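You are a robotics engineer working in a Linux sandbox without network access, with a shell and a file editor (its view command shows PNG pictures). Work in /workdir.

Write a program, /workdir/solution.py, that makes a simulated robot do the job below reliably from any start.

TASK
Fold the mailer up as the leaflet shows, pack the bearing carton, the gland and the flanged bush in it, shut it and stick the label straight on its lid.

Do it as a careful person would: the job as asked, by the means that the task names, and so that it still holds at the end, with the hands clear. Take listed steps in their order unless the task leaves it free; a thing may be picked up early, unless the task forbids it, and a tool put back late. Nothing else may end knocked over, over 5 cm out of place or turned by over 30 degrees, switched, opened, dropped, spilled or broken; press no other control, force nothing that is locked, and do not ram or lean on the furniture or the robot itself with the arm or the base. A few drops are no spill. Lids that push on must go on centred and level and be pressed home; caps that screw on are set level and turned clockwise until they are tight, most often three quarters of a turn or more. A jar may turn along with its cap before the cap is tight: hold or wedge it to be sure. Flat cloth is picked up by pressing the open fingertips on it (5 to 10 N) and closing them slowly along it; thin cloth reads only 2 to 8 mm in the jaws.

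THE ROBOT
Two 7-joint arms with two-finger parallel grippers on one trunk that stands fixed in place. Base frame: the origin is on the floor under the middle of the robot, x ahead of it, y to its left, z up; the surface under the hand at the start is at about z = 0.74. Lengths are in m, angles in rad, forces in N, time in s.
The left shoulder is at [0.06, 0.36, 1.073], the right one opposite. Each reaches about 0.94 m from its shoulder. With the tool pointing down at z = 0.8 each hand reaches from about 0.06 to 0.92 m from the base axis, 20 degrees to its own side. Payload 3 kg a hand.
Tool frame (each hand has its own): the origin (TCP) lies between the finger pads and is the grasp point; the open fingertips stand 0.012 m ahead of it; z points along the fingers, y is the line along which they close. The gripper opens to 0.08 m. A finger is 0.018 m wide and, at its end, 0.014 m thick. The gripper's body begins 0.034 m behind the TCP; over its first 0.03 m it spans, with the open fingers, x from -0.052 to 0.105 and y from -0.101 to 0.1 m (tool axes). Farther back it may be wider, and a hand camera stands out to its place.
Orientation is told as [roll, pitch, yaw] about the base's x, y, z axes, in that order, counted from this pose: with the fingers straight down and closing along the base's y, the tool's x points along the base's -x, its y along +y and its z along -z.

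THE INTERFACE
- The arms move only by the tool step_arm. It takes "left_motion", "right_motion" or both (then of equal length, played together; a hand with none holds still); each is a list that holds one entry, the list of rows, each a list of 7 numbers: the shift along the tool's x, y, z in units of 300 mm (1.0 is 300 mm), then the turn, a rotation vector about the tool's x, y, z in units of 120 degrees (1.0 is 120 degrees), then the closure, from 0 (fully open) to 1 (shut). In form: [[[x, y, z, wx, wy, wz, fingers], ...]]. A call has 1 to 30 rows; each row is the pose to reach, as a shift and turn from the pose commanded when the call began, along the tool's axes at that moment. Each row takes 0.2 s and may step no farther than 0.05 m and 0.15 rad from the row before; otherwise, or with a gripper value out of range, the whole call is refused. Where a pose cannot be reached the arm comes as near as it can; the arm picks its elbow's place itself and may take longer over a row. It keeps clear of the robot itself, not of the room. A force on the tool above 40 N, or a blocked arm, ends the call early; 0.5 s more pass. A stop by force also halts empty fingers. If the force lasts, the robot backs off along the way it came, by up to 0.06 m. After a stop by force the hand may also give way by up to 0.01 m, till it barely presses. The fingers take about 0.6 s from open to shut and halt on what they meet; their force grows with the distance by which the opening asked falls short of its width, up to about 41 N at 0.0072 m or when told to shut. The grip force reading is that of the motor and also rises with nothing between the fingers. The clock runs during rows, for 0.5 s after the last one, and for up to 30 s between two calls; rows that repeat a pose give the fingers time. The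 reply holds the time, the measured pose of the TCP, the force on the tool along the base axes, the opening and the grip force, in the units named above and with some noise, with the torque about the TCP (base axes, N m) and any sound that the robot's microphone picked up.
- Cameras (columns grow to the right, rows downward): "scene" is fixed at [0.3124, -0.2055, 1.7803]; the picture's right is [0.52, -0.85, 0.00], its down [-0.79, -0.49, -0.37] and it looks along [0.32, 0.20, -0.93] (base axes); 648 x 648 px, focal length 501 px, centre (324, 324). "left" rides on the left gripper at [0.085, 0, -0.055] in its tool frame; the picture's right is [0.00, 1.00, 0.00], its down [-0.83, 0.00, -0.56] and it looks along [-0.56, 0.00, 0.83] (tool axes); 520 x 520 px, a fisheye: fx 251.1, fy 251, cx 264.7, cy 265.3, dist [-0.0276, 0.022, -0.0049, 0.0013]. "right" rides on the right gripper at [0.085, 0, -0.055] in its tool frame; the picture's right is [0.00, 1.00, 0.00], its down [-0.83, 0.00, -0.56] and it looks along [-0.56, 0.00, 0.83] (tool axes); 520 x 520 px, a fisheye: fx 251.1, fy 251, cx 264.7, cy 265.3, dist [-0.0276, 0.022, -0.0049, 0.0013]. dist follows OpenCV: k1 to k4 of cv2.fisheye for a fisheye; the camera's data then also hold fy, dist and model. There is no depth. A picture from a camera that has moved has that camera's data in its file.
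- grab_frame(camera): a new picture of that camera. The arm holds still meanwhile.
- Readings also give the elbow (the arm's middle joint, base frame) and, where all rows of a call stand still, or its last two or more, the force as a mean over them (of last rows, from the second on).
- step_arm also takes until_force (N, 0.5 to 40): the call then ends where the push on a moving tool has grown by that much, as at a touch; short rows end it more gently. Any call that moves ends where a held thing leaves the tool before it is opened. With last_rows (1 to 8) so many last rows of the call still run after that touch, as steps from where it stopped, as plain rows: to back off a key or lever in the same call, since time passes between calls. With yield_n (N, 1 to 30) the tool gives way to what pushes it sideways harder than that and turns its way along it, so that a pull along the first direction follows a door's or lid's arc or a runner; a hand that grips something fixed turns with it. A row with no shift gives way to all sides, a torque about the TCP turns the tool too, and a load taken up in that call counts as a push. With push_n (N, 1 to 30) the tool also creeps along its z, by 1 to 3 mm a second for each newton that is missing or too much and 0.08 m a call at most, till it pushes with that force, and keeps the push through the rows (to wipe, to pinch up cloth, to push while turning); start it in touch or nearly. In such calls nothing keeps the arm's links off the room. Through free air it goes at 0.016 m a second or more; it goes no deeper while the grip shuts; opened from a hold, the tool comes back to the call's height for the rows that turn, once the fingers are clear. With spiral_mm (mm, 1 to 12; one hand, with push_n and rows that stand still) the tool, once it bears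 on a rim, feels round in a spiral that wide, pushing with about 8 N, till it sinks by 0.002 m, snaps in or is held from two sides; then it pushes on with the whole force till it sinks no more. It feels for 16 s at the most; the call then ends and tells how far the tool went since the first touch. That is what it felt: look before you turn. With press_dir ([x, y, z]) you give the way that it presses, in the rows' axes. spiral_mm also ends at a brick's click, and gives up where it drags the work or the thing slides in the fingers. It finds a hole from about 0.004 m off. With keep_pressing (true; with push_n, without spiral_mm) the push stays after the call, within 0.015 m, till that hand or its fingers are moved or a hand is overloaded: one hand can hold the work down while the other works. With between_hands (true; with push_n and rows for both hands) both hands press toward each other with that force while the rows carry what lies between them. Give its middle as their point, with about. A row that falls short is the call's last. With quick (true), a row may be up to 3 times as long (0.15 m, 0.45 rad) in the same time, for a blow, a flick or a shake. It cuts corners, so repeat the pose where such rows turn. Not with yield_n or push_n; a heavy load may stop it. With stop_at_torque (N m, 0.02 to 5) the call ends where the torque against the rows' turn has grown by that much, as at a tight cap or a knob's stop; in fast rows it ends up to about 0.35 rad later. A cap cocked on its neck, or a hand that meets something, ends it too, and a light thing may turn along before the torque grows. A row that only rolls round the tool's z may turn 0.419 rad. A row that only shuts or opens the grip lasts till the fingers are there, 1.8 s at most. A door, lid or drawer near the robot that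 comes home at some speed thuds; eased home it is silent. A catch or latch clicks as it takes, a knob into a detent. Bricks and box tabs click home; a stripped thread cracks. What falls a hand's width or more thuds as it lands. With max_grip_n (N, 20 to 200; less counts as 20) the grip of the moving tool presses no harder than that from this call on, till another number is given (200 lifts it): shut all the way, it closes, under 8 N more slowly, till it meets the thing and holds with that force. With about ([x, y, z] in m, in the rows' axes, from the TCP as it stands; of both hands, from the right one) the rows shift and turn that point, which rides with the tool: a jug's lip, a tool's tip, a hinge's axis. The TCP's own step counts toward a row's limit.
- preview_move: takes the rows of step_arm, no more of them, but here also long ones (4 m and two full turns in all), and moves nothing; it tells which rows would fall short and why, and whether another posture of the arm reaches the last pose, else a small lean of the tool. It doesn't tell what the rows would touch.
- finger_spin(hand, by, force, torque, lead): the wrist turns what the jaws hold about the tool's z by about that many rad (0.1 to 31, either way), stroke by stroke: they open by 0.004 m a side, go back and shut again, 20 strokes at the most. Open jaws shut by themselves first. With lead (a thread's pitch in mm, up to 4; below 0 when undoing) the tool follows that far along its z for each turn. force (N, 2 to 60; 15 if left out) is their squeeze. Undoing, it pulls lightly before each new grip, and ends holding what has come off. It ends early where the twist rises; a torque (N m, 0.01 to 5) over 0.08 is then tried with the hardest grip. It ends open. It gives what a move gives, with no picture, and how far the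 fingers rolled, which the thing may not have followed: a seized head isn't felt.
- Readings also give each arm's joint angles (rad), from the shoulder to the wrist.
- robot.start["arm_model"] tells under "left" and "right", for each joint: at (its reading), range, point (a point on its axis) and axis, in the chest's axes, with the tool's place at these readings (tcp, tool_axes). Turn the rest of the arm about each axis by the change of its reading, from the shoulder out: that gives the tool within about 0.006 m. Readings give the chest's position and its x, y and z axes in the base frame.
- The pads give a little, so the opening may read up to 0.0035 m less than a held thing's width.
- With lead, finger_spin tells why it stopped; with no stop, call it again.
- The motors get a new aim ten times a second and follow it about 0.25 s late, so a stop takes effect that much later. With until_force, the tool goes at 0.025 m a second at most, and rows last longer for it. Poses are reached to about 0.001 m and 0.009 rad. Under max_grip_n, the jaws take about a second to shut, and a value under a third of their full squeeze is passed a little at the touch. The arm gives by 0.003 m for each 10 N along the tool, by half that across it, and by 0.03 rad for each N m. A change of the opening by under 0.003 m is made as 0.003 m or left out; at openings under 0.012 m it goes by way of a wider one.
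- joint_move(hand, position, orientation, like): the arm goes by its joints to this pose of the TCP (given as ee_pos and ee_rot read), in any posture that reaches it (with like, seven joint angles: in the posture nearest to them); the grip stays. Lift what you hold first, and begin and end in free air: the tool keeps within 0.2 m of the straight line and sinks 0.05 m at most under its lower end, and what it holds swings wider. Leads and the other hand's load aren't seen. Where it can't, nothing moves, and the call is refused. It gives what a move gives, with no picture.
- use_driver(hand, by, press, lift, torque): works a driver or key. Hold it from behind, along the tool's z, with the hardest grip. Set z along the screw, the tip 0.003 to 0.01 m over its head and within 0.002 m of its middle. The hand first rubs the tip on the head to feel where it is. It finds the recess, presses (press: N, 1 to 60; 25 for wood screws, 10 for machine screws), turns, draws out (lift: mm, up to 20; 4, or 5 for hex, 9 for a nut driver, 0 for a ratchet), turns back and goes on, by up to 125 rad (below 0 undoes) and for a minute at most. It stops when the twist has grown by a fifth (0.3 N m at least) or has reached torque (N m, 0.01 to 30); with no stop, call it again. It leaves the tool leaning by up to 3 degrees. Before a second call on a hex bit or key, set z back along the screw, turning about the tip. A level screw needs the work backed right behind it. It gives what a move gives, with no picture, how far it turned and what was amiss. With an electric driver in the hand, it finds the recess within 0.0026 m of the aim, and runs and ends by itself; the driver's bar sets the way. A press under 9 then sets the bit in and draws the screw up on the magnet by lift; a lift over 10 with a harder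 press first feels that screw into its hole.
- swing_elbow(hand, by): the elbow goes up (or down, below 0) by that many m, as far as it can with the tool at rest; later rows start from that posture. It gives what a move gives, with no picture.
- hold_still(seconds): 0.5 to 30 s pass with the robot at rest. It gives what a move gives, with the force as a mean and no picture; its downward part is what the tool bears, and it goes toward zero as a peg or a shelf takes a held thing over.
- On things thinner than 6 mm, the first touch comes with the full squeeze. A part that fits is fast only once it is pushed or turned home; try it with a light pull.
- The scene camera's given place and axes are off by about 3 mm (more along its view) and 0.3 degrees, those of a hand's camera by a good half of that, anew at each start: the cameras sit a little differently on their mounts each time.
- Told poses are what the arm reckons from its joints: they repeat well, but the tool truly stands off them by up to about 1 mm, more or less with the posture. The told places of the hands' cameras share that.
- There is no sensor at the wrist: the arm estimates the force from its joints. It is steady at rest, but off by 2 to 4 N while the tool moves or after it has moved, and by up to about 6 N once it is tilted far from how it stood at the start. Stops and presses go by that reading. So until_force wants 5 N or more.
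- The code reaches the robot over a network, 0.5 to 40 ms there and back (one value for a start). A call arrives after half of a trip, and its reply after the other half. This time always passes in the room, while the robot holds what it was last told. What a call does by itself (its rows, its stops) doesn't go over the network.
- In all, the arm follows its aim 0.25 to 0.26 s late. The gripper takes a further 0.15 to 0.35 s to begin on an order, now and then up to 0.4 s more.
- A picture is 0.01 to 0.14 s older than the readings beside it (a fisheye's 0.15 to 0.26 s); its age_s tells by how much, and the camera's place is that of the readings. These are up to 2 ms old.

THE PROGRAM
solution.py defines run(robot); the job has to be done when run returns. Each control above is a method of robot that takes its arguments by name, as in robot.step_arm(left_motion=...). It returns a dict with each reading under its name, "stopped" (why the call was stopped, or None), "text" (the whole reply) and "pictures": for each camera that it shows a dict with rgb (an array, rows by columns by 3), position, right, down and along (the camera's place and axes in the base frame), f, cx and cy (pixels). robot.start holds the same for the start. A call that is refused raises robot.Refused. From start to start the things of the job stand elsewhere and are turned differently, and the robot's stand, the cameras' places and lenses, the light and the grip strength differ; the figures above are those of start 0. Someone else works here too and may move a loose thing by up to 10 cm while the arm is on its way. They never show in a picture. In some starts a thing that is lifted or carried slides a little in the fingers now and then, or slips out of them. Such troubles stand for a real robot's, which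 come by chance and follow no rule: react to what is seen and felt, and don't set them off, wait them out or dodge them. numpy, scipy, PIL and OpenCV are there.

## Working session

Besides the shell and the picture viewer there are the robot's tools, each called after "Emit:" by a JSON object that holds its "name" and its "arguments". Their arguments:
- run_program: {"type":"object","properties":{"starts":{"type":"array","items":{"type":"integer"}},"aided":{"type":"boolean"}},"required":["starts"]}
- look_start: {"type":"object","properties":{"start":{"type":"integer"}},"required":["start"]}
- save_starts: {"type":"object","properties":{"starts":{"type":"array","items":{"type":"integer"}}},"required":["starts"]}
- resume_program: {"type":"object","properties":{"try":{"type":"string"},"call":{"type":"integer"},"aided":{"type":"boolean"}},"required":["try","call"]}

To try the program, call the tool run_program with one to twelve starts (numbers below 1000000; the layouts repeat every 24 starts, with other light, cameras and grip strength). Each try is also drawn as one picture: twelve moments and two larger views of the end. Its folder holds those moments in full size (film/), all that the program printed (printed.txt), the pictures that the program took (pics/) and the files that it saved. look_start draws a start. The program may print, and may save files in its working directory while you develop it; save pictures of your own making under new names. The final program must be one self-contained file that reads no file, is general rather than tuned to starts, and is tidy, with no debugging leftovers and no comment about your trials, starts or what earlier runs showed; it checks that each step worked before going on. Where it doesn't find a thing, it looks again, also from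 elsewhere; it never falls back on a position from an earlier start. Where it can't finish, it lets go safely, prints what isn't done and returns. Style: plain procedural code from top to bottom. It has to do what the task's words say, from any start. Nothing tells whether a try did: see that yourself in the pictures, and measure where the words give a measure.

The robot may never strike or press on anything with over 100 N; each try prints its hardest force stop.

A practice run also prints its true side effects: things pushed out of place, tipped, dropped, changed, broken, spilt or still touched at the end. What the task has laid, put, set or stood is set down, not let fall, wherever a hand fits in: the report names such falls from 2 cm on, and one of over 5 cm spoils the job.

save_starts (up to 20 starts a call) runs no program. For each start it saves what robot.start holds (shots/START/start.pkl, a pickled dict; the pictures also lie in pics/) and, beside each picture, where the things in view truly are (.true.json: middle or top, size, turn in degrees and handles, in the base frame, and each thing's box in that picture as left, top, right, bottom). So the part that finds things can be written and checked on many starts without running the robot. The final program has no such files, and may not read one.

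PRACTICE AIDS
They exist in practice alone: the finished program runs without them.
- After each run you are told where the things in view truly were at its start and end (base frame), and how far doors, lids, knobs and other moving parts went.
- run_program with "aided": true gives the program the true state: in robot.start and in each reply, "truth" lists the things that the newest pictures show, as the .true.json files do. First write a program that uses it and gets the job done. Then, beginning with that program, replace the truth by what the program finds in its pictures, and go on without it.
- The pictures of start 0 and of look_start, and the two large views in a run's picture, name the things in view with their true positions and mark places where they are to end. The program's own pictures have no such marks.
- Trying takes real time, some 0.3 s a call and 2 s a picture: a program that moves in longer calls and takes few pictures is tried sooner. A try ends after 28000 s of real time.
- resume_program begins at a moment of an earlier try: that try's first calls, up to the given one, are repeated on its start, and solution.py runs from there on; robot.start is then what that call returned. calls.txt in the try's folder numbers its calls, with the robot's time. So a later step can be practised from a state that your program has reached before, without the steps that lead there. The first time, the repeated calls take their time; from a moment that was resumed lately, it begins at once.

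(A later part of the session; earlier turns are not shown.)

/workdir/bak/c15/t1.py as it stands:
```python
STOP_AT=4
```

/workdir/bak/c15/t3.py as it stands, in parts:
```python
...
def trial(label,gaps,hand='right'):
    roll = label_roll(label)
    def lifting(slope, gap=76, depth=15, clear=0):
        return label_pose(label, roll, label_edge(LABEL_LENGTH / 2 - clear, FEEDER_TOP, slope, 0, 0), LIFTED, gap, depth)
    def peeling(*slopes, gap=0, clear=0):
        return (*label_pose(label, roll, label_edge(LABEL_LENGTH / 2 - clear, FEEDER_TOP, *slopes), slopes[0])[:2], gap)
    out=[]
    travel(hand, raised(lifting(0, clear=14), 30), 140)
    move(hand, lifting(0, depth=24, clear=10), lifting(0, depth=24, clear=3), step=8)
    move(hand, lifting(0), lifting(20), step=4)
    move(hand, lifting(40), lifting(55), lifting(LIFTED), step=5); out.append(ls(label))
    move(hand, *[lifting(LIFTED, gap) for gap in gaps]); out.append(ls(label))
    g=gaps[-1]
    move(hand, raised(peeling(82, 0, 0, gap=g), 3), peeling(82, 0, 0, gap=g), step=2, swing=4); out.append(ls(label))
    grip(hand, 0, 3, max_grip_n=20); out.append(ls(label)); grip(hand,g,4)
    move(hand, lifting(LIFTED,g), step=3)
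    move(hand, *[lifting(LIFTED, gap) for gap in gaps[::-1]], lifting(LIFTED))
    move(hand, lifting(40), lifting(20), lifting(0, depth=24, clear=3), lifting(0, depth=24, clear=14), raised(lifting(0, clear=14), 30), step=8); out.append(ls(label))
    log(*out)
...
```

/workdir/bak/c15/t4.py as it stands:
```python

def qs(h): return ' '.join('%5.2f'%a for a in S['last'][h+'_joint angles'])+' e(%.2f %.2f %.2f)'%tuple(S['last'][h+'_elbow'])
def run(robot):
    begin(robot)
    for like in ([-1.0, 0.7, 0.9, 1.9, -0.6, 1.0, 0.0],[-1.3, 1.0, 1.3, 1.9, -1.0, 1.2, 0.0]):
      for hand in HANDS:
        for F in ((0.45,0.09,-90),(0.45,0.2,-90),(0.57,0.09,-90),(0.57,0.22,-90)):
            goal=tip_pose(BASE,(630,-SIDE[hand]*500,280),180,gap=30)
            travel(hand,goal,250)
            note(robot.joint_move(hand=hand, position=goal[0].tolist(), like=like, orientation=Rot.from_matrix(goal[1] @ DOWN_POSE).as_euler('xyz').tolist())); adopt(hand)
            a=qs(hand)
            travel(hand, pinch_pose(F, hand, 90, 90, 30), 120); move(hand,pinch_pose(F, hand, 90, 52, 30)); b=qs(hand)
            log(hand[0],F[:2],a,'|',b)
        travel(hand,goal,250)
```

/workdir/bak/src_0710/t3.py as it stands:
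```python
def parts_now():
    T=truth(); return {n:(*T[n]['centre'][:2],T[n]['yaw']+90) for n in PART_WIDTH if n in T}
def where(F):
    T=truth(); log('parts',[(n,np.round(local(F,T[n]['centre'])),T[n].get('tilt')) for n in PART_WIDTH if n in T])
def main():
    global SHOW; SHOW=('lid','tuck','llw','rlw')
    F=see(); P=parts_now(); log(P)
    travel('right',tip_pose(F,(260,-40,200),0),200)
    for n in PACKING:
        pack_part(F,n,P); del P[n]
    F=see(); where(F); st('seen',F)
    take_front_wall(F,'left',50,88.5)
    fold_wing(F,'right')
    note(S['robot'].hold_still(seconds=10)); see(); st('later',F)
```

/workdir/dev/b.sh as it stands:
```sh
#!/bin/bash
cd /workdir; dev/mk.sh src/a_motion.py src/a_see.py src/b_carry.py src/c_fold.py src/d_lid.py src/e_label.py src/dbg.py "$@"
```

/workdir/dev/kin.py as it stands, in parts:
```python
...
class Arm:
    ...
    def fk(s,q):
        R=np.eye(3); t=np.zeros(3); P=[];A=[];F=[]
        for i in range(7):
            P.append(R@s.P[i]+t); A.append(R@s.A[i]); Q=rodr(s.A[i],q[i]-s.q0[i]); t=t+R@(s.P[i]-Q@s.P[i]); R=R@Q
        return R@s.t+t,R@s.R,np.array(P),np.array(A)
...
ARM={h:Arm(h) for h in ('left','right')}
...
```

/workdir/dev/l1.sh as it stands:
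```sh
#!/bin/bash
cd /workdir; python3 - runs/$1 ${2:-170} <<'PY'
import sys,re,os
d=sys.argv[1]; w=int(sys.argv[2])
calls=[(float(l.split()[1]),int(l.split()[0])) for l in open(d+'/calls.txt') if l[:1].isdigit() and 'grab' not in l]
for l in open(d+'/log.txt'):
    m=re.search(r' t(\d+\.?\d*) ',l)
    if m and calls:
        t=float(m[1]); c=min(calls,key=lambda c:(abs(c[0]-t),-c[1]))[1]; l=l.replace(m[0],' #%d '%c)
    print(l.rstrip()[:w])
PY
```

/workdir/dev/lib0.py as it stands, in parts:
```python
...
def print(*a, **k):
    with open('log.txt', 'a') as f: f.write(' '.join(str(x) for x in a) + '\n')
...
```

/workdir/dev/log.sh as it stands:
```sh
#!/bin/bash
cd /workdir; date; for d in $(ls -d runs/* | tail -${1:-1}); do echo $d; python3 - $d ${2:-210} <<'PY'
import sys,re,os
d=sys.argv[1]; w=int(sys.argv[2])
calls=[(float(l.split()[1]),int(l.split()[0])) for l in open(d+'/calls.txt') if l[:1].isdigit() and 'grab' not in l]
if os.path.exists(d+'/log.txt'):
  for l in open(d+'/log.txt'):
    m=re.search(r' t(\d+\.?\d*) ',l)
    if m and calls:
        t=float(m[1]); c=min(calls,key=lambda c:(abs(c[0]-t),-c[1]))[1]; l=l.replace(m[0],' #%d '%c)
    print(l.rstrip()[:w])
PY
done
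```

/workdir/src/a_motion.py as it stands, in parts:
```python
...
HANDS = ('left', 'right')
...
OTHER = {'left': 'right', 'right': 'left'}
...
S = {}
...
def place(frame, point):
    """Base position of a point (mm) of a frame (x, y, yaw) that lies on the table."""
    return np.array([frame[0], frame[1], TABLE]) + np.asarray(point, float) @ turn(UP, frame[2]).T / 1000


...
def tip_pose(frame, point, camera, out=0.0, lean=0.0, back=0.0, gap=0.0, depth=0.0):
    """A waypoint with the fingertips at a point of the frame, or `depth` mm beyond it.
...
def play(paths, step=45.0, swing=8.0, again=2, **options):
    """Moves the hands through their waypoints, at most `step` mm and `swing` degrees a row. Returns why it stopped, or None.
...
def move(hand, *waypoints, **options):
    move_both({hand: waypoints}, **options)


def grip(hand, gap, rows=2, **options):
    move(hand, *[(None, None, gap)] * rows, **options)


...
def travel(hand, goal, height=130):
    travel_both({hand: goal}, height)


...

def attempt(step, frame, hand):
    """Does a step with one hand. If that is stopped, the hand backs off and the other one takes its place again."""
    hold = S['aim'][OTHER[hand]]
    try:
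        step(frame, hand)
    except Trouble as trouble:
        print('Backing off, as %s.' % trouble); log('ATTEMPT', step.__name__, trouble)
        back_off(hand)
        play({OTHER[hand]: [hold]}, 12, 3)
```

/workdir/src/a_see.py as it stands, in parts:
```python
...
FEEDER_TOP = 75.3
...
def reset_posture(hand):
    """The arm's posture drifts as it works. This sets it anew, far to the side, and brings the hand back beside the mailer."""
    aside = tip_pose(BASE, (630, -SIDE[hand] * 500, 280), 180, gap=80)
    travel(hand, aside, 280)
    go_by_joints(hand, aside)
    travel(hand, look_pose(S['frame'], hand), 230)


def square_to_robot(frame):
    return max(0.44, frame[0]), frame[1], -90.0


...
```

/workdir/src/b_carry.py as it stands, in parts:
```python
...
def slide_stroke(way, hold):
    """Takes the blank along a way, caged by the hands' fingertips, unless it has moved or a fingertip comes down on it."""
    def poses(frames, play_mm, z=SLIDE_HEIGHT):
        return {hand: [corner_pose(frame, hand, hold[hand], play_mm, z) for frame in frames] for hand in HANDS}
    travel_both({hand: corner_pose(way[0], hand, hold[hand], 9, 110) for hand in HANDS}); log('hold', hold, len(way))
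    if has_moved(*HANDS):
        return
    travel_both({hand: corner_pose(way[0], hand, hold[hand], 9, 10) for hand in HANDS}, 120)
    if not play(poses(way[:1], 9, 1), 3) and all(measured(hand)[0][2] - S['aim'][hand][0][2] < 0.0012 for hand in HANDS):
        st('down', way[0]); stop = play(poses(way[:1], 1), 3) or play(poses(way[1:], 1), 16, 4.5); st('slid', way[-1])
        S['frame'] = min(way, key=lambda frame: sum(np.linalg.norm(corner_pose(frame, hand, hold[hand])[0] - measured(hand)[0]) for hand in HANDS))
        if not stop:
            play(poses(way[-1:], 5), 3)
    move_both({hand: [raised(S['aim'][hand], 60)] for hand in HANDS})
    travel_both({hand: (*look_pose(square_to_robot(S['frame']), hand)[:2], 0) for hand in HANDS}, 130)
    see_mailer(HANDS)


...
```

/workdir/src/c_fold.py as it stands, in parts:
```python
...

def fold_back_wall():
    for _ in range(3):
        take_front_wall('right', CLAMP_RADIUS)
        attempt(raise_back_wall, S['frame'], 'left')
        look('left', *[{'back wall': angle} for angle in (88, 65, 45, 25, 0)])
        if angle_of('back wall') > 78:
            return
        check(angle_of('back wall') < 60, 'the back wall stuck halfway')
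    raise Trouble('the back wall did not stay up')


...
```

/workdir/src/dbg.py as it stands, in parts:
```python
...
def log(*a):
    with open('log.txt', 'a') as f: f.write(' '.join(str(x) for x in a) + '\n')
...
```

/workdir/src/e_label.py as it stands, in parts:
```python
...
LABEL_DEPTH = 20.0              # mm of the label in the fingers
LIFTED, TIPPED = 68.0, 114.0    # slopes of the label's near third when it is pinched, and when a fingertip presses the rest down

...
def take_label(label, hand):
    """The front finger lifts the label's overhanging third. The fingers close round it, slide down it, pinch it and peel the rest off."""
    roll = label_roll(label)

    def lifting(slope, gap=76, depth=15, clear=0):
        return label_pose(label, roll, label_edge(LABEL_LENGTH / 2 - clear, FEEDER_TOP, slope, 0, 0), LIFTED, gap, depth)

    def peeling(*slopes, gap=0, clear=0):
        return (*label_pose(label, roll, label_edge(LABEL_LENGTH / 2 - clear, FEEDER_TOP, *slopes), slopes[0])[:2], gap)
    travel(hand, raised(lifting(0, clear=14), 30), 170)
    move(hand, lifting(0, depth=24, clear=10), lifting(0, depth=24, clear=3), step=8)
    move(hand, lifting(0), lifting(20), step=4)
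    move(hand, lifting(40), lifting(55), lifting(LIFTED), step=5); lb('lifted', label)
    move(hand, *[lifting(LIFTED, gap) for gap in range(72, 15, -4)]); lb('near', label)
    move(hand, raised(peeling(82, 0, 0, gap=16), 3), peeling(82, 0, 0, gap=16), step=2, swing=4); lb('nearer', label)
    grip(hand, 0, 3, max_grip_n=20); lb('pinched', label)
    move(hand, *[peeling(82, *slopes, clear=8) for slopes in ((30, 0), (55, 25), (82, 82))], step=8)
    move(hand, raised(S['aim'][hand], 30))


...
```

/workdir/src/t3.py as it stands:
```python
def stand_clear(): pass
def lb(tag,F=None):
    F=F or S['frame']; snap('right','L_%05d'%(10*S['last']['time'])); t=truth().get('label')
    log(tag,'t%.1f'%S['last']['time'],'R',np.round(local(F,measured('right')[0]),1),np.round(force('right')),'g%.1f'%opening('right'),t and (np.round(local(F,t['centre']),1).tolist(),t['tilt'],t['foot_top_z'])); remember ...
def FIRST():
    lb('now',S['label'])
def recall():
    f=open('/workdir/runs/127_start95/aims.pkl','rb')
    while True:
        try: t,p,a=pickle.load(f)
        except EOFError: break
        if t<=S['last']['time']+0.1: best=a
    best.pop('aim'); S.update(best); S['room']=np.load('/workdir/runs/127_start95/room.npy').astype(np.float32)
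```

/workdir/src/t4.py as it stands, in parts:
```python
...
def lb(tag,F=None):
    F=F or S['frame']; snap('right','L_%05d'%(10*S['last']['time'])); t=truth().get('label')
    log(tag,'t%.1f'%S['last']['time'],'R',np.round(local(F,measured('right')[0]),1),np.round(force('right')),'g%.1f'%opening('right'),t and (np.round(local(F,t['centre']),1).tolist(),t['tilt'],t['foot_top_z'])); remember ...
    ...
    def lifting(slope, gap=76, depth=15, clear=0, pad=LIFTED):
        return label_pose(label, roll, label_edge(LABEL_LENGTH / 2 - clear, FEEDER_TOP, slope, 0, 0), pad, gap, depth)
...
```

Emit:
{"name": "resume_program", "arguments": {"try": "127_start95", "call": 341, "aided": true}}

```text
start 95: the program ran to its end; ended at 778 s after 88 calls; force stops 0; side effects: sp label is still touched; picture: runs/137_start95/film.png
truly, at the start (base frame, m): mailer middle [0.43, -0.171, 0.741], turned -68.0 degrees; bearing carton middle [0.467, 0.119, 0.748], turned 156.0 degrees; mailer inside top [0.433, -0.17, 0.743], turned -68.0 degrees; gland middle [0.359, 0.158, 0.748], turned -62.0 degrees; flanged bush middle [0.305, 0.226, 0.749], turned -11.0 degrees; label middle [0.496, -0.522, 0.815], turned -87.0 degrees; mailer left lid wing middle [0.555, 0.001, 0.741], turned to 0.0 degrees (shut 90.0, open 0.0); mailer left back ear middle [0.467, -0.025, 0.741], turned to 0.0 degrees (shut 90.0, open 0.0); mailer right back ear middle [0.559, -0.249, 0.741], turned to 0.0 degrees (shut 90.0, open 0.0); mailer right inner wall middle [0.507, -0.358, 0.741], turned to 0.0 degrees (shut 90.0, open 0.0); mailer right wall top middle [0.493, -0.326, 0.741], turned to 0.0 degrees (shut 90.0, open 0.0); label feeder middle [0.539, -0.52, 0.777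], turned -87.0 degrees; mailer right lid wing middle [0.64, -0.204, 0.741], turned to 0.0 degrees (shut 90.0, open 0.0); mailer right outer wall middle [0.48, -0.292, 0.741], turned to -0.0 degrees (shut 90.0, open 0.0); mailer tuck flap middle [0.677, -0.069, 0.741], turned to -0.0 degrees (shut 90.0, open 0.0); mailer lid middle [0.597, -0.102, 0.741], turned to -0.0 degrees (shut 90.0, open 0.0)
truly, at the end (base frame, m): mailer middle [0.477, 0.094, 0.741], turned -92.0 degrees; label middle [0.499, -0.522, 0.824], turned -87.0 degrees; label feeder middle [0.539, -0.52, 0.777], turned -87.0 degrees; mailer left wall top middle [0.48, 0.189, 0.807], turned to 88.5 degrees (shut 90.0, open 0.0); mailer left outer wall middle [0.48, 0.193, 0.774], turned to 89.6 degrees (shut 90.0, open 0.0); mailer left inner wall middle [0.48, 0.186, 0.775], turned to 90.8 degrees (shut 90.0, open 0.0); mailer left lid wing middle [0.481, 0.181, 0.78], turned to 90.7 degrees (shut 90.0, open 0.0); mailer lid middle [0.478, 0.094, 0.804], turned to 91.2 degrees (shut 90.0, open 0.0); mailer front wall middle [0.418, 0.096, 0.774], turned to 89.2 degrees (shut 90.0, open 0.0); mailer tuck flap middle [0.421, 0.096, 0.773], turned to 88.4 degrees (shut 90.0, open 0.0); mailer back wall middle [0.536, 0.093, 0.774], turned to 91.1 degrees (shut 90.0, open 0.0)
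truly, parts that move: mailer left lid wing turns from 90 (shut) to 0 (open) degrees: 0 at the start, 0 to 90.7 on the way, 90.7 at the end; mailer left back ear turns from 90 (shut) to 0 (open) degrees: 0 at the start, 0 to 0 on the way, 0 at the end; mailer right back ear turns from 90 (shut) to 0 (open) degrees: 0 at the start, 0 to 0 on the way, 0 at the end; mailer right inner wall turns from 90 (shut) to 0 (open) degrees: 0 at the start, 0 to 0 on the way, 0 at the end; mailer right wall top turns from 90 (shut) to 0 (open) degrees: 0 at the start, 0 to 0 on the way, 0 at the end; mailer right lid wing turns from 90 (shut) to 0 (open) degrees: 0 at the start, 0 to 0 on the way, 0 at the end; mailer right outer wall turns from 90 (shut) to 0 (open) degrees: -0 at the start, -0 to -0 on the way, -0 at the end; mailer tuck flap turns from 90 (shut) to 0 (open) degrees: -0 at the start, -0 to 88.4 on the way, 88.4 at the end
The mailer is folded, packed, shut and labelled.
```

```bash
cd /workdir && dev/log.sh 1 170 | sed 's/ R .* g/ g/'
```

```text
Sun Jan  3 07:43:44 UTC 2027
runs/137_start95
ramps 56 11 #353 g76.3 ([-0.1, 6.2, 87.0], 0, [0.815, 0.838])
jump #358 g76.3 ([-0.1, 6.2, 87.0], 0, [0.815, 0.838])
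ramps 60 11 #367 g75.6 ([-0.1, 7.2, 87.0], 0, [0.815, 0.839])
jump #372 g75.6 ([-0.1, 7.2, 87.0], 0, [0.815, 0.839])
ramps 52 11 #381 g76.0 ([-0.1, 6.2, 86.0], 0, [0.815, 0.837])
jump #386 g76.0 ([-0.1, 6.2, 86.0], 0, [0.815, 0.837])
ramps 47 12 #395 g75.6 ([-0.2, 5.2, 86.0], 0, [0.815, 0.836])
jump #400 g75.6 ([-0.2, 5.2, 86.0], 0, [0.815, 0.836])
ramps 42 12 #409 g76.3 ([0.8, 4.1, 84.0], 0, [0.815, 0.834])
jump #414 g75.6 ([0.8, 4.1, 85.0], 0, [0.815, 0.834])
ramps 36 12 #423 g76.0 ([0.8, 3.1, 84.0], 0, [0.815, 0.832])
jump #428 g76.3 ([0.8, 3.1, 84.0], 0, [0.815, 0.832])
== STAGE done, 0 left #428 M(-0.5 -0.2 -0.0)
```

```bash
cd /workdir && python3 - <<'E'
import sys; sys.path.insert(0,'dev'); from ed import *
sub('e_label',"LIFTED, TIPPED = 68.0, 114.0    # slopes of the label's near third when it is pinched, and when a fingertip presses the rest down",
"LIFTED, TIPPED = 52.0, 114.0    # slopes of the label's near third while the fingers close, and when a fingertip presses the rest down\nPAD_SLOPE = 68.0                # steeper than the lifted label, so that its glue stays off the pad")
sub('e_label',"slope, 0, 0), LIFTED, gap, depth)","slope, 0, 0), PAD_SLOPE, gap, depth)")
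sub('e_label',"move(hand, lifting(40), lifting(55), lifting(LIFTED), step=5)","move(hand, lifting(40, depth=13), lifting(LIFTED, depth=12), step=4)")
sub('e_label',"*[lifting(LIFTED, gap) for gap in range(72, 15, -4)])","*[lifting(LIFTED, gap, 12) for gap in range(72, 15, -4)], max_grip_n=20)")
sub('e_label',"grip(hand, 0, 3, max_grip_n=20); lb","grip(hand, 0, 3); lb")
E
cat src/t3.py > src/t4.py; cat >> src/t4.py <<'E'
def FIRST():
    home=S['label']; label=(*place(home,(0,52,0))[:2],home[2]+3); mid=(*place(home,(0,44,0))[:2],home[2]+3)
    def on(frame, z):
        return tip_pose(frame, (0, 20, FEEDER_TOP + z), -90, gap=24)
    travel('right', on(label, 25), 170)
    for z in (-1.5,-3,-5):
        move('right', on(label, 3), step=10)
        move('right', on(label, z), step=2); lb('down',home); move('right',on(mid, z), step=2); lb('drawn',home)
        move('right', on(mid,5)); lb('up',home)
E
dev/b.sh src/t4.py
```

```text
(no output)
```

Emit:
{"name": "resume_program", "arguments": {"try": "127_start95", "call": 352, "aided": true}}

```text
start 95: the program ran to its end; ended at 647 s after 31 calls; force stops 0; side effects: none; picture: runs/138_start95/film.png
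truly, at the start (base frame, m): mailer middle [0.43, -0.171, 0.741], turned -68.0 degrees; bearing carton middle [0.467, 0.119, 0.748], turned 156.0 degrees; mailer inside top [0.433, -0.17, 0.743], turned -68.0 degrees; gland middle [0.359, 0.158, 0.748], turned -62.0 degrees; flanged bush middle [0.305, 0.226, 0.749], turned -11.0 degrees; label middle [0.496, -0.522, 0.815], turned -87.0 degrees; mailer left lid wing middle [0.555, 0.001, 0.741], turned to 0.0 degrees (shut 90.0, open 0.0); mailer left back ear middle [0.467, -0.025, 0.741], turned to 0.0 degrees (shut 90.0, open 0.0); mailer right back ear middle [0.559, -0.249, 0.741], turned to 0.0 degrees (shut 90.0, open 0.0); mailer right inner wall middle [0.507, -0.358, 0.741], turned to 0.0 degrees (shut 90.0, open 0.0); mailer right wall top middle [0.493, -0.326, 0.741], turned to 0.0 degrees (shut 90.0, open 0.0); label feeder middle [0.539, -0.52, 0.777], turned -87.0 degrees; mailer right lid wing middle [0.64, -0.204, 0.741], turned to 0.0 degrees (shut 90.0, open 0.0); mailer right outer wall middle [0.48, -0.292, 0.741], turned to -0.0 degrees (shut 90.0, open 0.0); mailer tuck flap middle [0.677, -0.069, 0.741], turned to -0.0 degrees (shut 90.0, open 0.0); mailer lid middle [0.597, -0.102, 0.741], turned to -0.0 degrees (shut 90.0, open 0.0)
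truly, at the end (base frame, m): mailer middle [0.477, 0.094, 0.741], turned -92.0 degrees; label middle [0.548, -0.519, 0.815], turned -84.0 degrees; label feeder middle [0.539, -0.52, 0.777], turned -87.0 degrees; mailer left wall top middle [0.48, 0.189, 0.807], turned to 88.5 degrees (shut 90.0, open 0.0); mailer left outer wall middle [0.48, 0.193, 0.774], turned to 89.6 degrees (shut 90.0, open 0.0); mailer left inner wall middle [0.48, 0.186, 0.775], turned to 90.8 degrees (shut 90.0, open 0.0); mailer left lid wing middle [0.481, 0.181, 0.78], turned to 90.7 degrees (shut 90.0, open 0.0); mailer lid middle [0.478, 0.094, 0.804], turned to 91.2 degrees (shut 90.0, open 0.0); mailer front wall middle [0.418, 0.096, 0.774], turned to 89.2 degrees (shut 90.0, open 0.0); mailer tuck flap middle [0.421, 0.096, 0.773], turned to 88.4 degrees (shut 90.0, open 0.0); mailer back wall middle [0.536, 0.093, 0.774], turned to 91.1 degrees (shut 90.0, open 0.0); leaflet middle [0.871, -0.201, 0.873], turned -89.0 degrees
truly, parts that move: mailer left lid wing turns from 90 (shut) to 0 (open) degrees: 0 at the start, 0 to 90.7 on the way, 90.7 at the end; mailer left back ear turns from 90 (shut) to 0 (open) degrees: 0 at the start, 0 to 0 on the way, 0 at the end; mailer right back ear turns from 90 (shut) to 0 (open) degrees: 0 at the start, 0 to 0 on the way, 0 at the end; mailer right inner wall turns from 90 (shut) to 0 (open) degrees: 0 at the start, 0 to 0 on the way, 0 at the end; mailer right wall top turns from 90 (shut) to 0 (open) degrees: 0 at the start, 0 to 0 on the way, 0 at the end; mailer right lid wing turns from 90 (shut) to 0 (open) degrees: 0 at the start, 0 to 0 on the way, 0 at the end; mailer right outer wall turns from 90 (shut) to 0 (open) degrees: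 -0 at the start, -0 to -0 on the way, -0 at the end; mailer tuck flap turns from 90 (shut) to 0 (open) degrees: -0 at the start, -0 to 88.4 on the way, 88.4 at the end
The mailer is folded, packed, shut and labelled.
```

```bash
cd /workdir && dev/log.sh 1 170
```

```text
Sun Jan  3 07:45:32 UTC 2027
runs/138_start95
down #356 R [-1.1 72.4 87.5] [-2.  1.  4.] g24.1 ([0.3, 51.1, 75.0], 0, [0.815, 0.816])
drawn #359 R [-1.1 65.4 87.5] [3. 2. 4.] g24.1 ([0.3, 51.1, 75.0], 0, [0.815, 0.816])
up #362 R [-0.9 63.6 92.1] [ 1. -0.  1.] g24.5 ([0.3, 51.1, 75.0], 0, [0.815, 0.816])
down #366 R [-1.6 72.1 87.1] [-2.  1.  7.] g24.1 ([0.3, 51.1, 75.0], 0, [0.815, 0.816])
drawn #369 R [-1.3 65.7 87.3] [4. 2. 5.] g24.1 ([0.3, 51.1, 75.0], 0, [0.815, 0.816])
up #372 R [-1.2 63.7 92.1] [0. 0. 0.] g24.5 ([0.3, 51.1, 75.0], 0, [0.815, 0.816])
down #376 R [-1.  72.1 87.2] [-4.  1. 12.] g24.1 ([0.3, 51.1, 75.0], 0, [0.815, 0.816])
drawn #379 R [-1.3 67.2 87.4] [ 5.  2. 10.] g24.1 ([0.3, 51.1, 75.0], 0, [0.815, 0.816])
up #382 R [-1.5 63.6 91.6] [1. 0. 1.] g24.5 ([0.3, 51.1, 75.0], 0, [0.815, 0.816])
== STAGE done, 0 left #382 M(-0.5 -0.2 -0.0)
```

```bash
cd /workdir && cat dev/vp.py; python3 dev/vp.py runs/127_start81 | cut -c1-150 | tail -14; grep STOP runs/127_start81/log.txt | head -1 | cut -c100-; grep -n joint_move runs/127_start81/calls.txt | tr '\n' ' '; cat dev/kin.py
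```

```text
import sys,pickle,glob,os
import numpy as np
for d in sys.argv[1:]:
    print(d)
    prev=None
    for f in sorted(glob.glob(d+'/v*_mailer.pkl')):
        raw,last,k,_=pickle.load(open(f,'rb'))
        if prev is not None and last['time']-prev<25: continue
        prev=last['time']
        print(' t%3d'%last['time'],k.get('todo'),*[' '.join('%5.2f'%a for a in last[h+'_joint angles'])+' e(%.2f %.2f %.2f) |'%tuple(last[h+'_elbow']) for h in ('left','right')])
runs/127_start81
 t 13 None  0.18 -0.25  0.39  2.60  0.13  0.78  0.47 e(0.05 0.33 1.40) |  0.22 -0.37  0.14  2.74  0.07  0.77  0.31 e(0.02 -0.36 1.40) |
 t101 5  0.31  0.11  0.23  2.59 -0.06  0.45  0.84 e(0.16 0.31 1.38) |  0.29  0.22  0.14  2.42 -0.06  0.51  0.23 e(0.20 -0.31 1.36) |
 t145 5 -0.21 -0.37  0.11  2.74  0.06  0.78 -0.15 e(0.02 0.34 1.40) |  0.53  0.66  0.45  1.96 -0.46  0.63 -0.29 e(0.26 -0.20 1.28) |
 t196 4 -1.29  0.58  1.07  2.76 -1.21  0.36 -0.66 e(0.19 0.54 1.31) |  0.29  0.14  0.53  2.19 -0.10  0.83  0.88 e(0.16 -0.29 1.38) |
 t223 4 -1.28  0.57  1.06  2.76 -1.20  0.35 -0.67 e(0.19 0.53 1.32) |  0.45  0.35  0.26  1.88 -0.10  0.92  0.75 e(0.22 -0.26 1.34) |
 t258 4 -2.31  0.60  2.17  2.70 -0.63  0.92  0.37 e(0.01 0.51 1.36) |  0.45  0.71  0.47  2.05 -0.54  0.35 -0.28 e(0.28 -0.21 1.26) |
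 t286 4 -1.51 -0.24  1.42  2.38  0.34  0.82 -0.33 e(0.14 0.29 1.38) |  0.42  0.72  0.49  2.04 -0.56  0.36 -0.26 e(0.28 -0.22 1.26) |
 t331 4 -1.18 -0.75  1.11  2.68  0.79  1.02 -0.69 e(0.06 0.16 1.33) |  0.43  0.72  0.48  2.04 -0.56  0.36 -0.26 e(0.28 -0.22 1.26) |
 t356 4 -1.12 -0.67  1.06  2.68  0.71  0.97 -0.64 e(0.05 0.18 1.35) |  0.44  0.71  0.47  2.05 -0.56  0.35 -0.26 e(0.28 -0.21 1.26) |
02 m and 0.07 rad)'] [[-1.642, -0.792, 2.086, 2.578, 1.784, 0.534, -1.082], [0.555, 0.674, 0.36, 2.075, -0.663, 0.29, -0.136]]
99:99 168.1 s joint_move 112:112 189.5 s joint_move 133:133 229.7 s joint_move 146:146 253.7 s joint_move import numpy as np, pickle
from scipy.spatial.transform import Rotation as Rot
ST=pickle.load(open('/workdir/shots/4/start.pkl','rb'))
CH=np.array([0,0,1.073])
def rodr(a,t):
    K=np.array([[0,-a[2],a[1]],[a[2],0,-a[0]],[-a[1],a[0],0]]); return np.eye(3)+np.sin(t)*K+(1-np.cos(t))*K@K
class Arm:
    def __init__(s,h):
        m=ST['arm_model'][h]; s.h=h; s.q0=np.array(m['at']); s.lim=np.array(m['range']); s.P=np.array(m['point'])+CH; s.A=np.array(m['axis']); s.A/=np.linalg.norm(s.A,axis=1)[:,None]
        s.t=np.array(m['tcp'])+CH; s.R=Rot.from_matrix(np.array(m['tool_axes']).T).as_matrix()
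        s.home=np.array([0,0,0,2.1,0,1.0,0])
    def fk(s,q):
        R=np.eye(3); t=np.zeros(3); P=[];A=[];F=[]
        for i in range(7):
            P.append(R@s.P[i]+t); A.append(R@s.A[i]); Q=rodr(s.A[i],q[i]-s.q0[i]); t=t+R@(s.P[i]-Q@s.P[i]); R=R@Q
        return R@s.t+t,R@s.R,np.array(P),np.array(A)
    def ik(s,p,R,q,n=40,null=0.0):
        q=np.array(q,float)
        for it in range(n):
            t,Rt,P,A=s.fk(q); e=np.r_[p-t,0.3*Rot.from_matrix(R@Rt.T).as_rotvec()]
            if np.linalg.norm(e)<2e-4 and (it>8 or not null): break
            J=np.vstack([np.cross(A,t-P).T,0.3*A.T])
            u=(q-s.lim.mean(1))/(np.ptp(s.lim,axis=1)/2); w=1/(1+20*np.clip(np.abs(u)-0.85,0,1)**2/0.0225)
            Jp=(J*w).T@np.linalg.inv((J*w)@J.T+1e-5*np.eye(6)); dq=Jp@e
            if null: dq+=(np.eye(7)-Jp@J)@(-null*u**3*w)
            m=np.abs(dq).max(); q=np.clip(q+dq*min(1,0.3/max(m,1e-9)),s.lim[:,0],s.lim[:,1])
        t,Rt,P,A=s.fk(q)
        return q,np.linalg.norm(p-t)+0.3*Rot.from_matrix(R@Rt.T).magnitude()
    def margin(s,q): return np.minimum(q-s.lim[:,0],s.lim[:,1]-q)
    def balls(s,q,gap=0.08):
        t,R,P,A=s.fk(q); B=[]
        def seg(a,b,r,n): B.extend([(*(a+(b-a)*k/(n-1)),r) for k in range(n)])
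        seg(P[0]-[0,0,0.3],P[0],0.075,4); seg(P[0],P[2],0.065,5); seg(P[3]-A[3]*0.05,P[3]+A[3]*0.05,0.06,2)
        w=P[4]; f=A[4]*np.sign(A[4]@(P[4]-P[3])); e=w-f*0.384
        seg(e,w-f*0.2,0.062,4); sgn=1
        seg(w-f*0.2+A[5]*0.04*sgn,w+A[5]*0.08*sgn,0.05,4); seg(w-A[5]*0.02,w,0.055,2)
        z=R[:,2]; seg(t-z*0.245,t-z*0.13,0.048,3)
        return np.array(B)
ARM={h:Arm(h) for h in ('left','right')}
def look_R(z,xh):
    z=np.array(z,float); z/=np.linalg.norm(z); x=np.array(xh,float); x-=z*(x@z); x/=np.linalg.norm(x); return np.column_stack([x,np.cross(z,x),z])
def best(h,p,R):
    a=ARM[h]; out=(-9,None)
    for q7 in (-2.5,-0.8,1.0):
        q,e=a.ik(np.array(p),R,[0.3,0.3,0,2.1,0,0.8,q7],60,0.3)
        if e<2e-3 and a.margin(q).min()>out[0]: out=(a.margin(q).min(),q)
    return out
```

```bash
cd /workdir && python3 - <<'E'
import sys; sys.path.insert(0,'dev'); from ed import *
s=open('src/a_motion.py').read(); i=s.index('\n\ndef attempt('); att=s[i:]; open('src/a_motion.py','w').write(s[:i])
att=att.replace("        play({OTHER[hand]: [hold]}, 12, 3)\n","        play({OTHER[hand]: [hold]}, 12, 3)\n        if 'out of reach' in str(trouble):\n            reset_posture(hand)\n")
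sub('a_see','\n\ndef square_to_robot',att+'\n\ndef square_to_robot')
sub('c_fold',"""def fold_back_wall():
""","""def fold_back_wall():
    reset_posture('left')
""")
E
echo "" > src/t1.py; dev/b.sh; dev/l1.sh 127_start81 | grep -E "^v" | tail -5 | cut -c1-80; sed -n 160,166p runs/127_start81/calls.txt | tr '\n' ' '
```

```text
v20 l #150 fit 1 err(-0.7 1.9 0.0) moved 1.3
v21 l #162 fit 34/2/41/9 err(0.8 1.2 0.1) moved 2.8 rfe=88/83
v22 l #171 fit 1/38/3/40 err(0.5 1.1 -0.1) moved 2.8 rfe=88/83
v23 l #184 fit 48/13/3/4/25 err(-0.2 0.8 0.0) moved 2.0 rfe=88/83 bw=40/39
v24 l #198 fit 36/5/6/15/33 err(-0.1 0.9 0.1) moved 0.9 rfe=88/83
160 282.2 s step_arm 161 285.9 s step_arm 162 286.9 s hold_still 163 286.9 s grab_frame 164 290.7 s step_arm 165 291.8 s step_arm 166 293.5 s step_arm 
```

```bash
cd /workdir && cat > dev/stops.py <<'E'
import sys,re,glob; sys.path.insert(0,'/workdir/dev')
import kin,numpy as np
np.set_printoptions(suppress=True,precision=3,linewidth=200)
for d in sys.argv[1:]:
  prev=''
  try: L=open(d+'/log.txt').read().split('\n')
  except: continue
  for i,l in enumerate(L):
    if l.startswith('STOP') and 'limit' in l and '[[' in l:
        Q=eval(l[l.index('[['):]); m=re.search(r'row (\d+) \((\w+).*?(\d+) N',l); h=m[2]
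        t,R,_,_=kin.ARM[h].fk(np.array(Q[h=='right']))
        print(d[5:],'after',L[i-1][:10],'row',m[1],h,m[3]+'N',t,'q',np.round(Q[h=='right'],2))
E
python3 dev/stops.py runs/09[6-9]* runs/10* runs/114* runs/126* runs/127*
```

```text
096_start28 after z 0.4 stop row 4 right 57N [ 0.372 -0.255  0.752] q [ 0.28  0.32 -0.04  2.86 -0.36 -0.04  0.62]
096_start28 after STOP stopp row 4 right 50N [ 0.371 -0.256  0.752] q [ 0.28  0.32 -0.05  2.86 -0.36 -0.04  0.62]
096_start28 after STOP stopp row 4 right 58N [ 0.373 -0.254  0.752] q [ 0.28  0.32 -0.04  2.86 -0.36 -0.04  0.62]
096_start28 after z -0.6 sto row 4 right 95N [ 0.373 -0.254  0.753] q [ 0.28  0.32 -0.04  2.86 -0.36 -0.04  0.62]
096_start28 after STOP stopp row 4 right 66N [ 0.373 -0.255  0.752] q [ 0.28  0.32 -0.05  2.86 -0.36 -0.04  0.61]
096_start28 after STOP stopp row 4 right 85N [ 0.372 -0.255  0.752] q [ 0.29  0.32 -0.05  2.86 -0.35 -0.05  0.61]
096_start28 after STOP stopp row 4 right 69N [ 0.373 -0.255  0.752] q [ 0.28  0.32 -0.05  2.86 -0.35 -0.04  0.61]
099_start36 after v14 lr t99 row 4 left 40N [0.514 0.166 0.753] q [ 0.68  0.53 -0.22  2.35  0.39  0.29 -0.24]
100_start33 after ear up t17 row 12 left 40N [0.47  0.147 0.761] q [-1.72 -0.67  2.35  2.38  1.1   0.52 -1.86]
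102_start49 after beside t11 row 12 left 40N [0.427 0.135 0.759] q [-0.11  0.51  0.65  2.6   0.7  -0.04 -1.79]
102_start49 after ear up t23 row 12 left 40N [0.563 0.147 0.762] q [ 0.75  0.6  -0.31  2.18  0.44  0.42 -1.48]
102_start51 after a170 [95.9 row 6 left 53N [0.461 0.174 0.818] q [ 2.49 -0.42 -2.24  2.59 -0.62  0.3   0.79]
107_start53 after ear up t19 row 12 right 40N [0.607 0.043 0.761] q [ 0.14  0.97  0.58  1.6  -0.69  0.78 -0.55]
107_start54 after label laid row 4 right 68N [0.511 0.123 0.828] q [ 0.98  0.67 -0.18  1.76  0.17  0.73  0.72]
107_start55 after ear up t20 row 12 left 40N [0.566 0.144 0.761] q [ 0.68  0.6  -0.24  2.17  0.34  0.41 -1.4 ]
107_start57 after upright t1 row 3 right 40N [0.252 0.029 0.803] q [ 0.42  0.33  0.58  2.58 -0.61  0.33 -0.01]
107_start57 after STOP stopp row 8 right 40N [0.252 0.121 0.802] q [ 0.56  0.5   0.57  2.29 -0.59  0.49  0.04]
107_start59 after ear up t19 row 12 left 40N [0.608 0.144 0.761] q [ 0.72  0.68 -0.32  2.02  0.43  0.5  -1.48]
126_start67 after v12 lr t84 row 7 right 79N [ 0.522 -0.326  0.764] q [ 0.04  0.43  0.03  2.48 -0.04  0.24 -0.96]
126_start69 after a170 [90.5 row 15 right 40N [0.425 0.006 0.775] q [-1.53 -0.68  2.38  2.25  1.23  0.61 -1.71]
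126_start71 after a170 [90.4 row 16 right 40N [0.429 0.012 0.775] q [-1.55 -0.68  2.4   2.23  1.23  0.6  -1.68]
127_start82 after down t71.0 row 7 left 81N [0.589 0.222 0.754] q [ 0.01  0.6   0.21  2.18 -0.31  0.39 -1.41]
127_start82 after down t113. row 23 left 53N [0.491 0.025 0.753] q [ 0.68  0.59 -0.01  2.18  0.02  0.37  0.54]
127_start93 after down t104. row 2 left 40N [0.457 0.085 0.752] q [ 0.35  0.51  0.2   2.39 -0.37  0.27  0.1 ]
127_start93 after down t119. row 8 left 52N [0.522 0.087 0.752] q [ 0.3   0.59  0.2   2.21 -0.32  0.37  0.07]
```

```bash
cd /workdir && python3 - <<'E'
import sys; sys.path.insert(0,'dev'); from ed import *
sub('b_carry',"""hold[hand], 9, 10) for hand in HANDS}, 120)
    if not play(poses(way[:1], 9, 1), 3) and all(""","""hold[hand], 9, 40) for hand in HANDS}, 120)
    stop = play(poses(way[:1], 9, 8), 8) or play(poses(way[:1], 9, 1), 3)
    if not stop and all(""")
sub('b_carry',"play(poses(way[1:], 1), 16, 4.5)","play(poses(way[1:], 1), 8, 2.5)")
E
dev/b.sh
```

```text
(no output)
```

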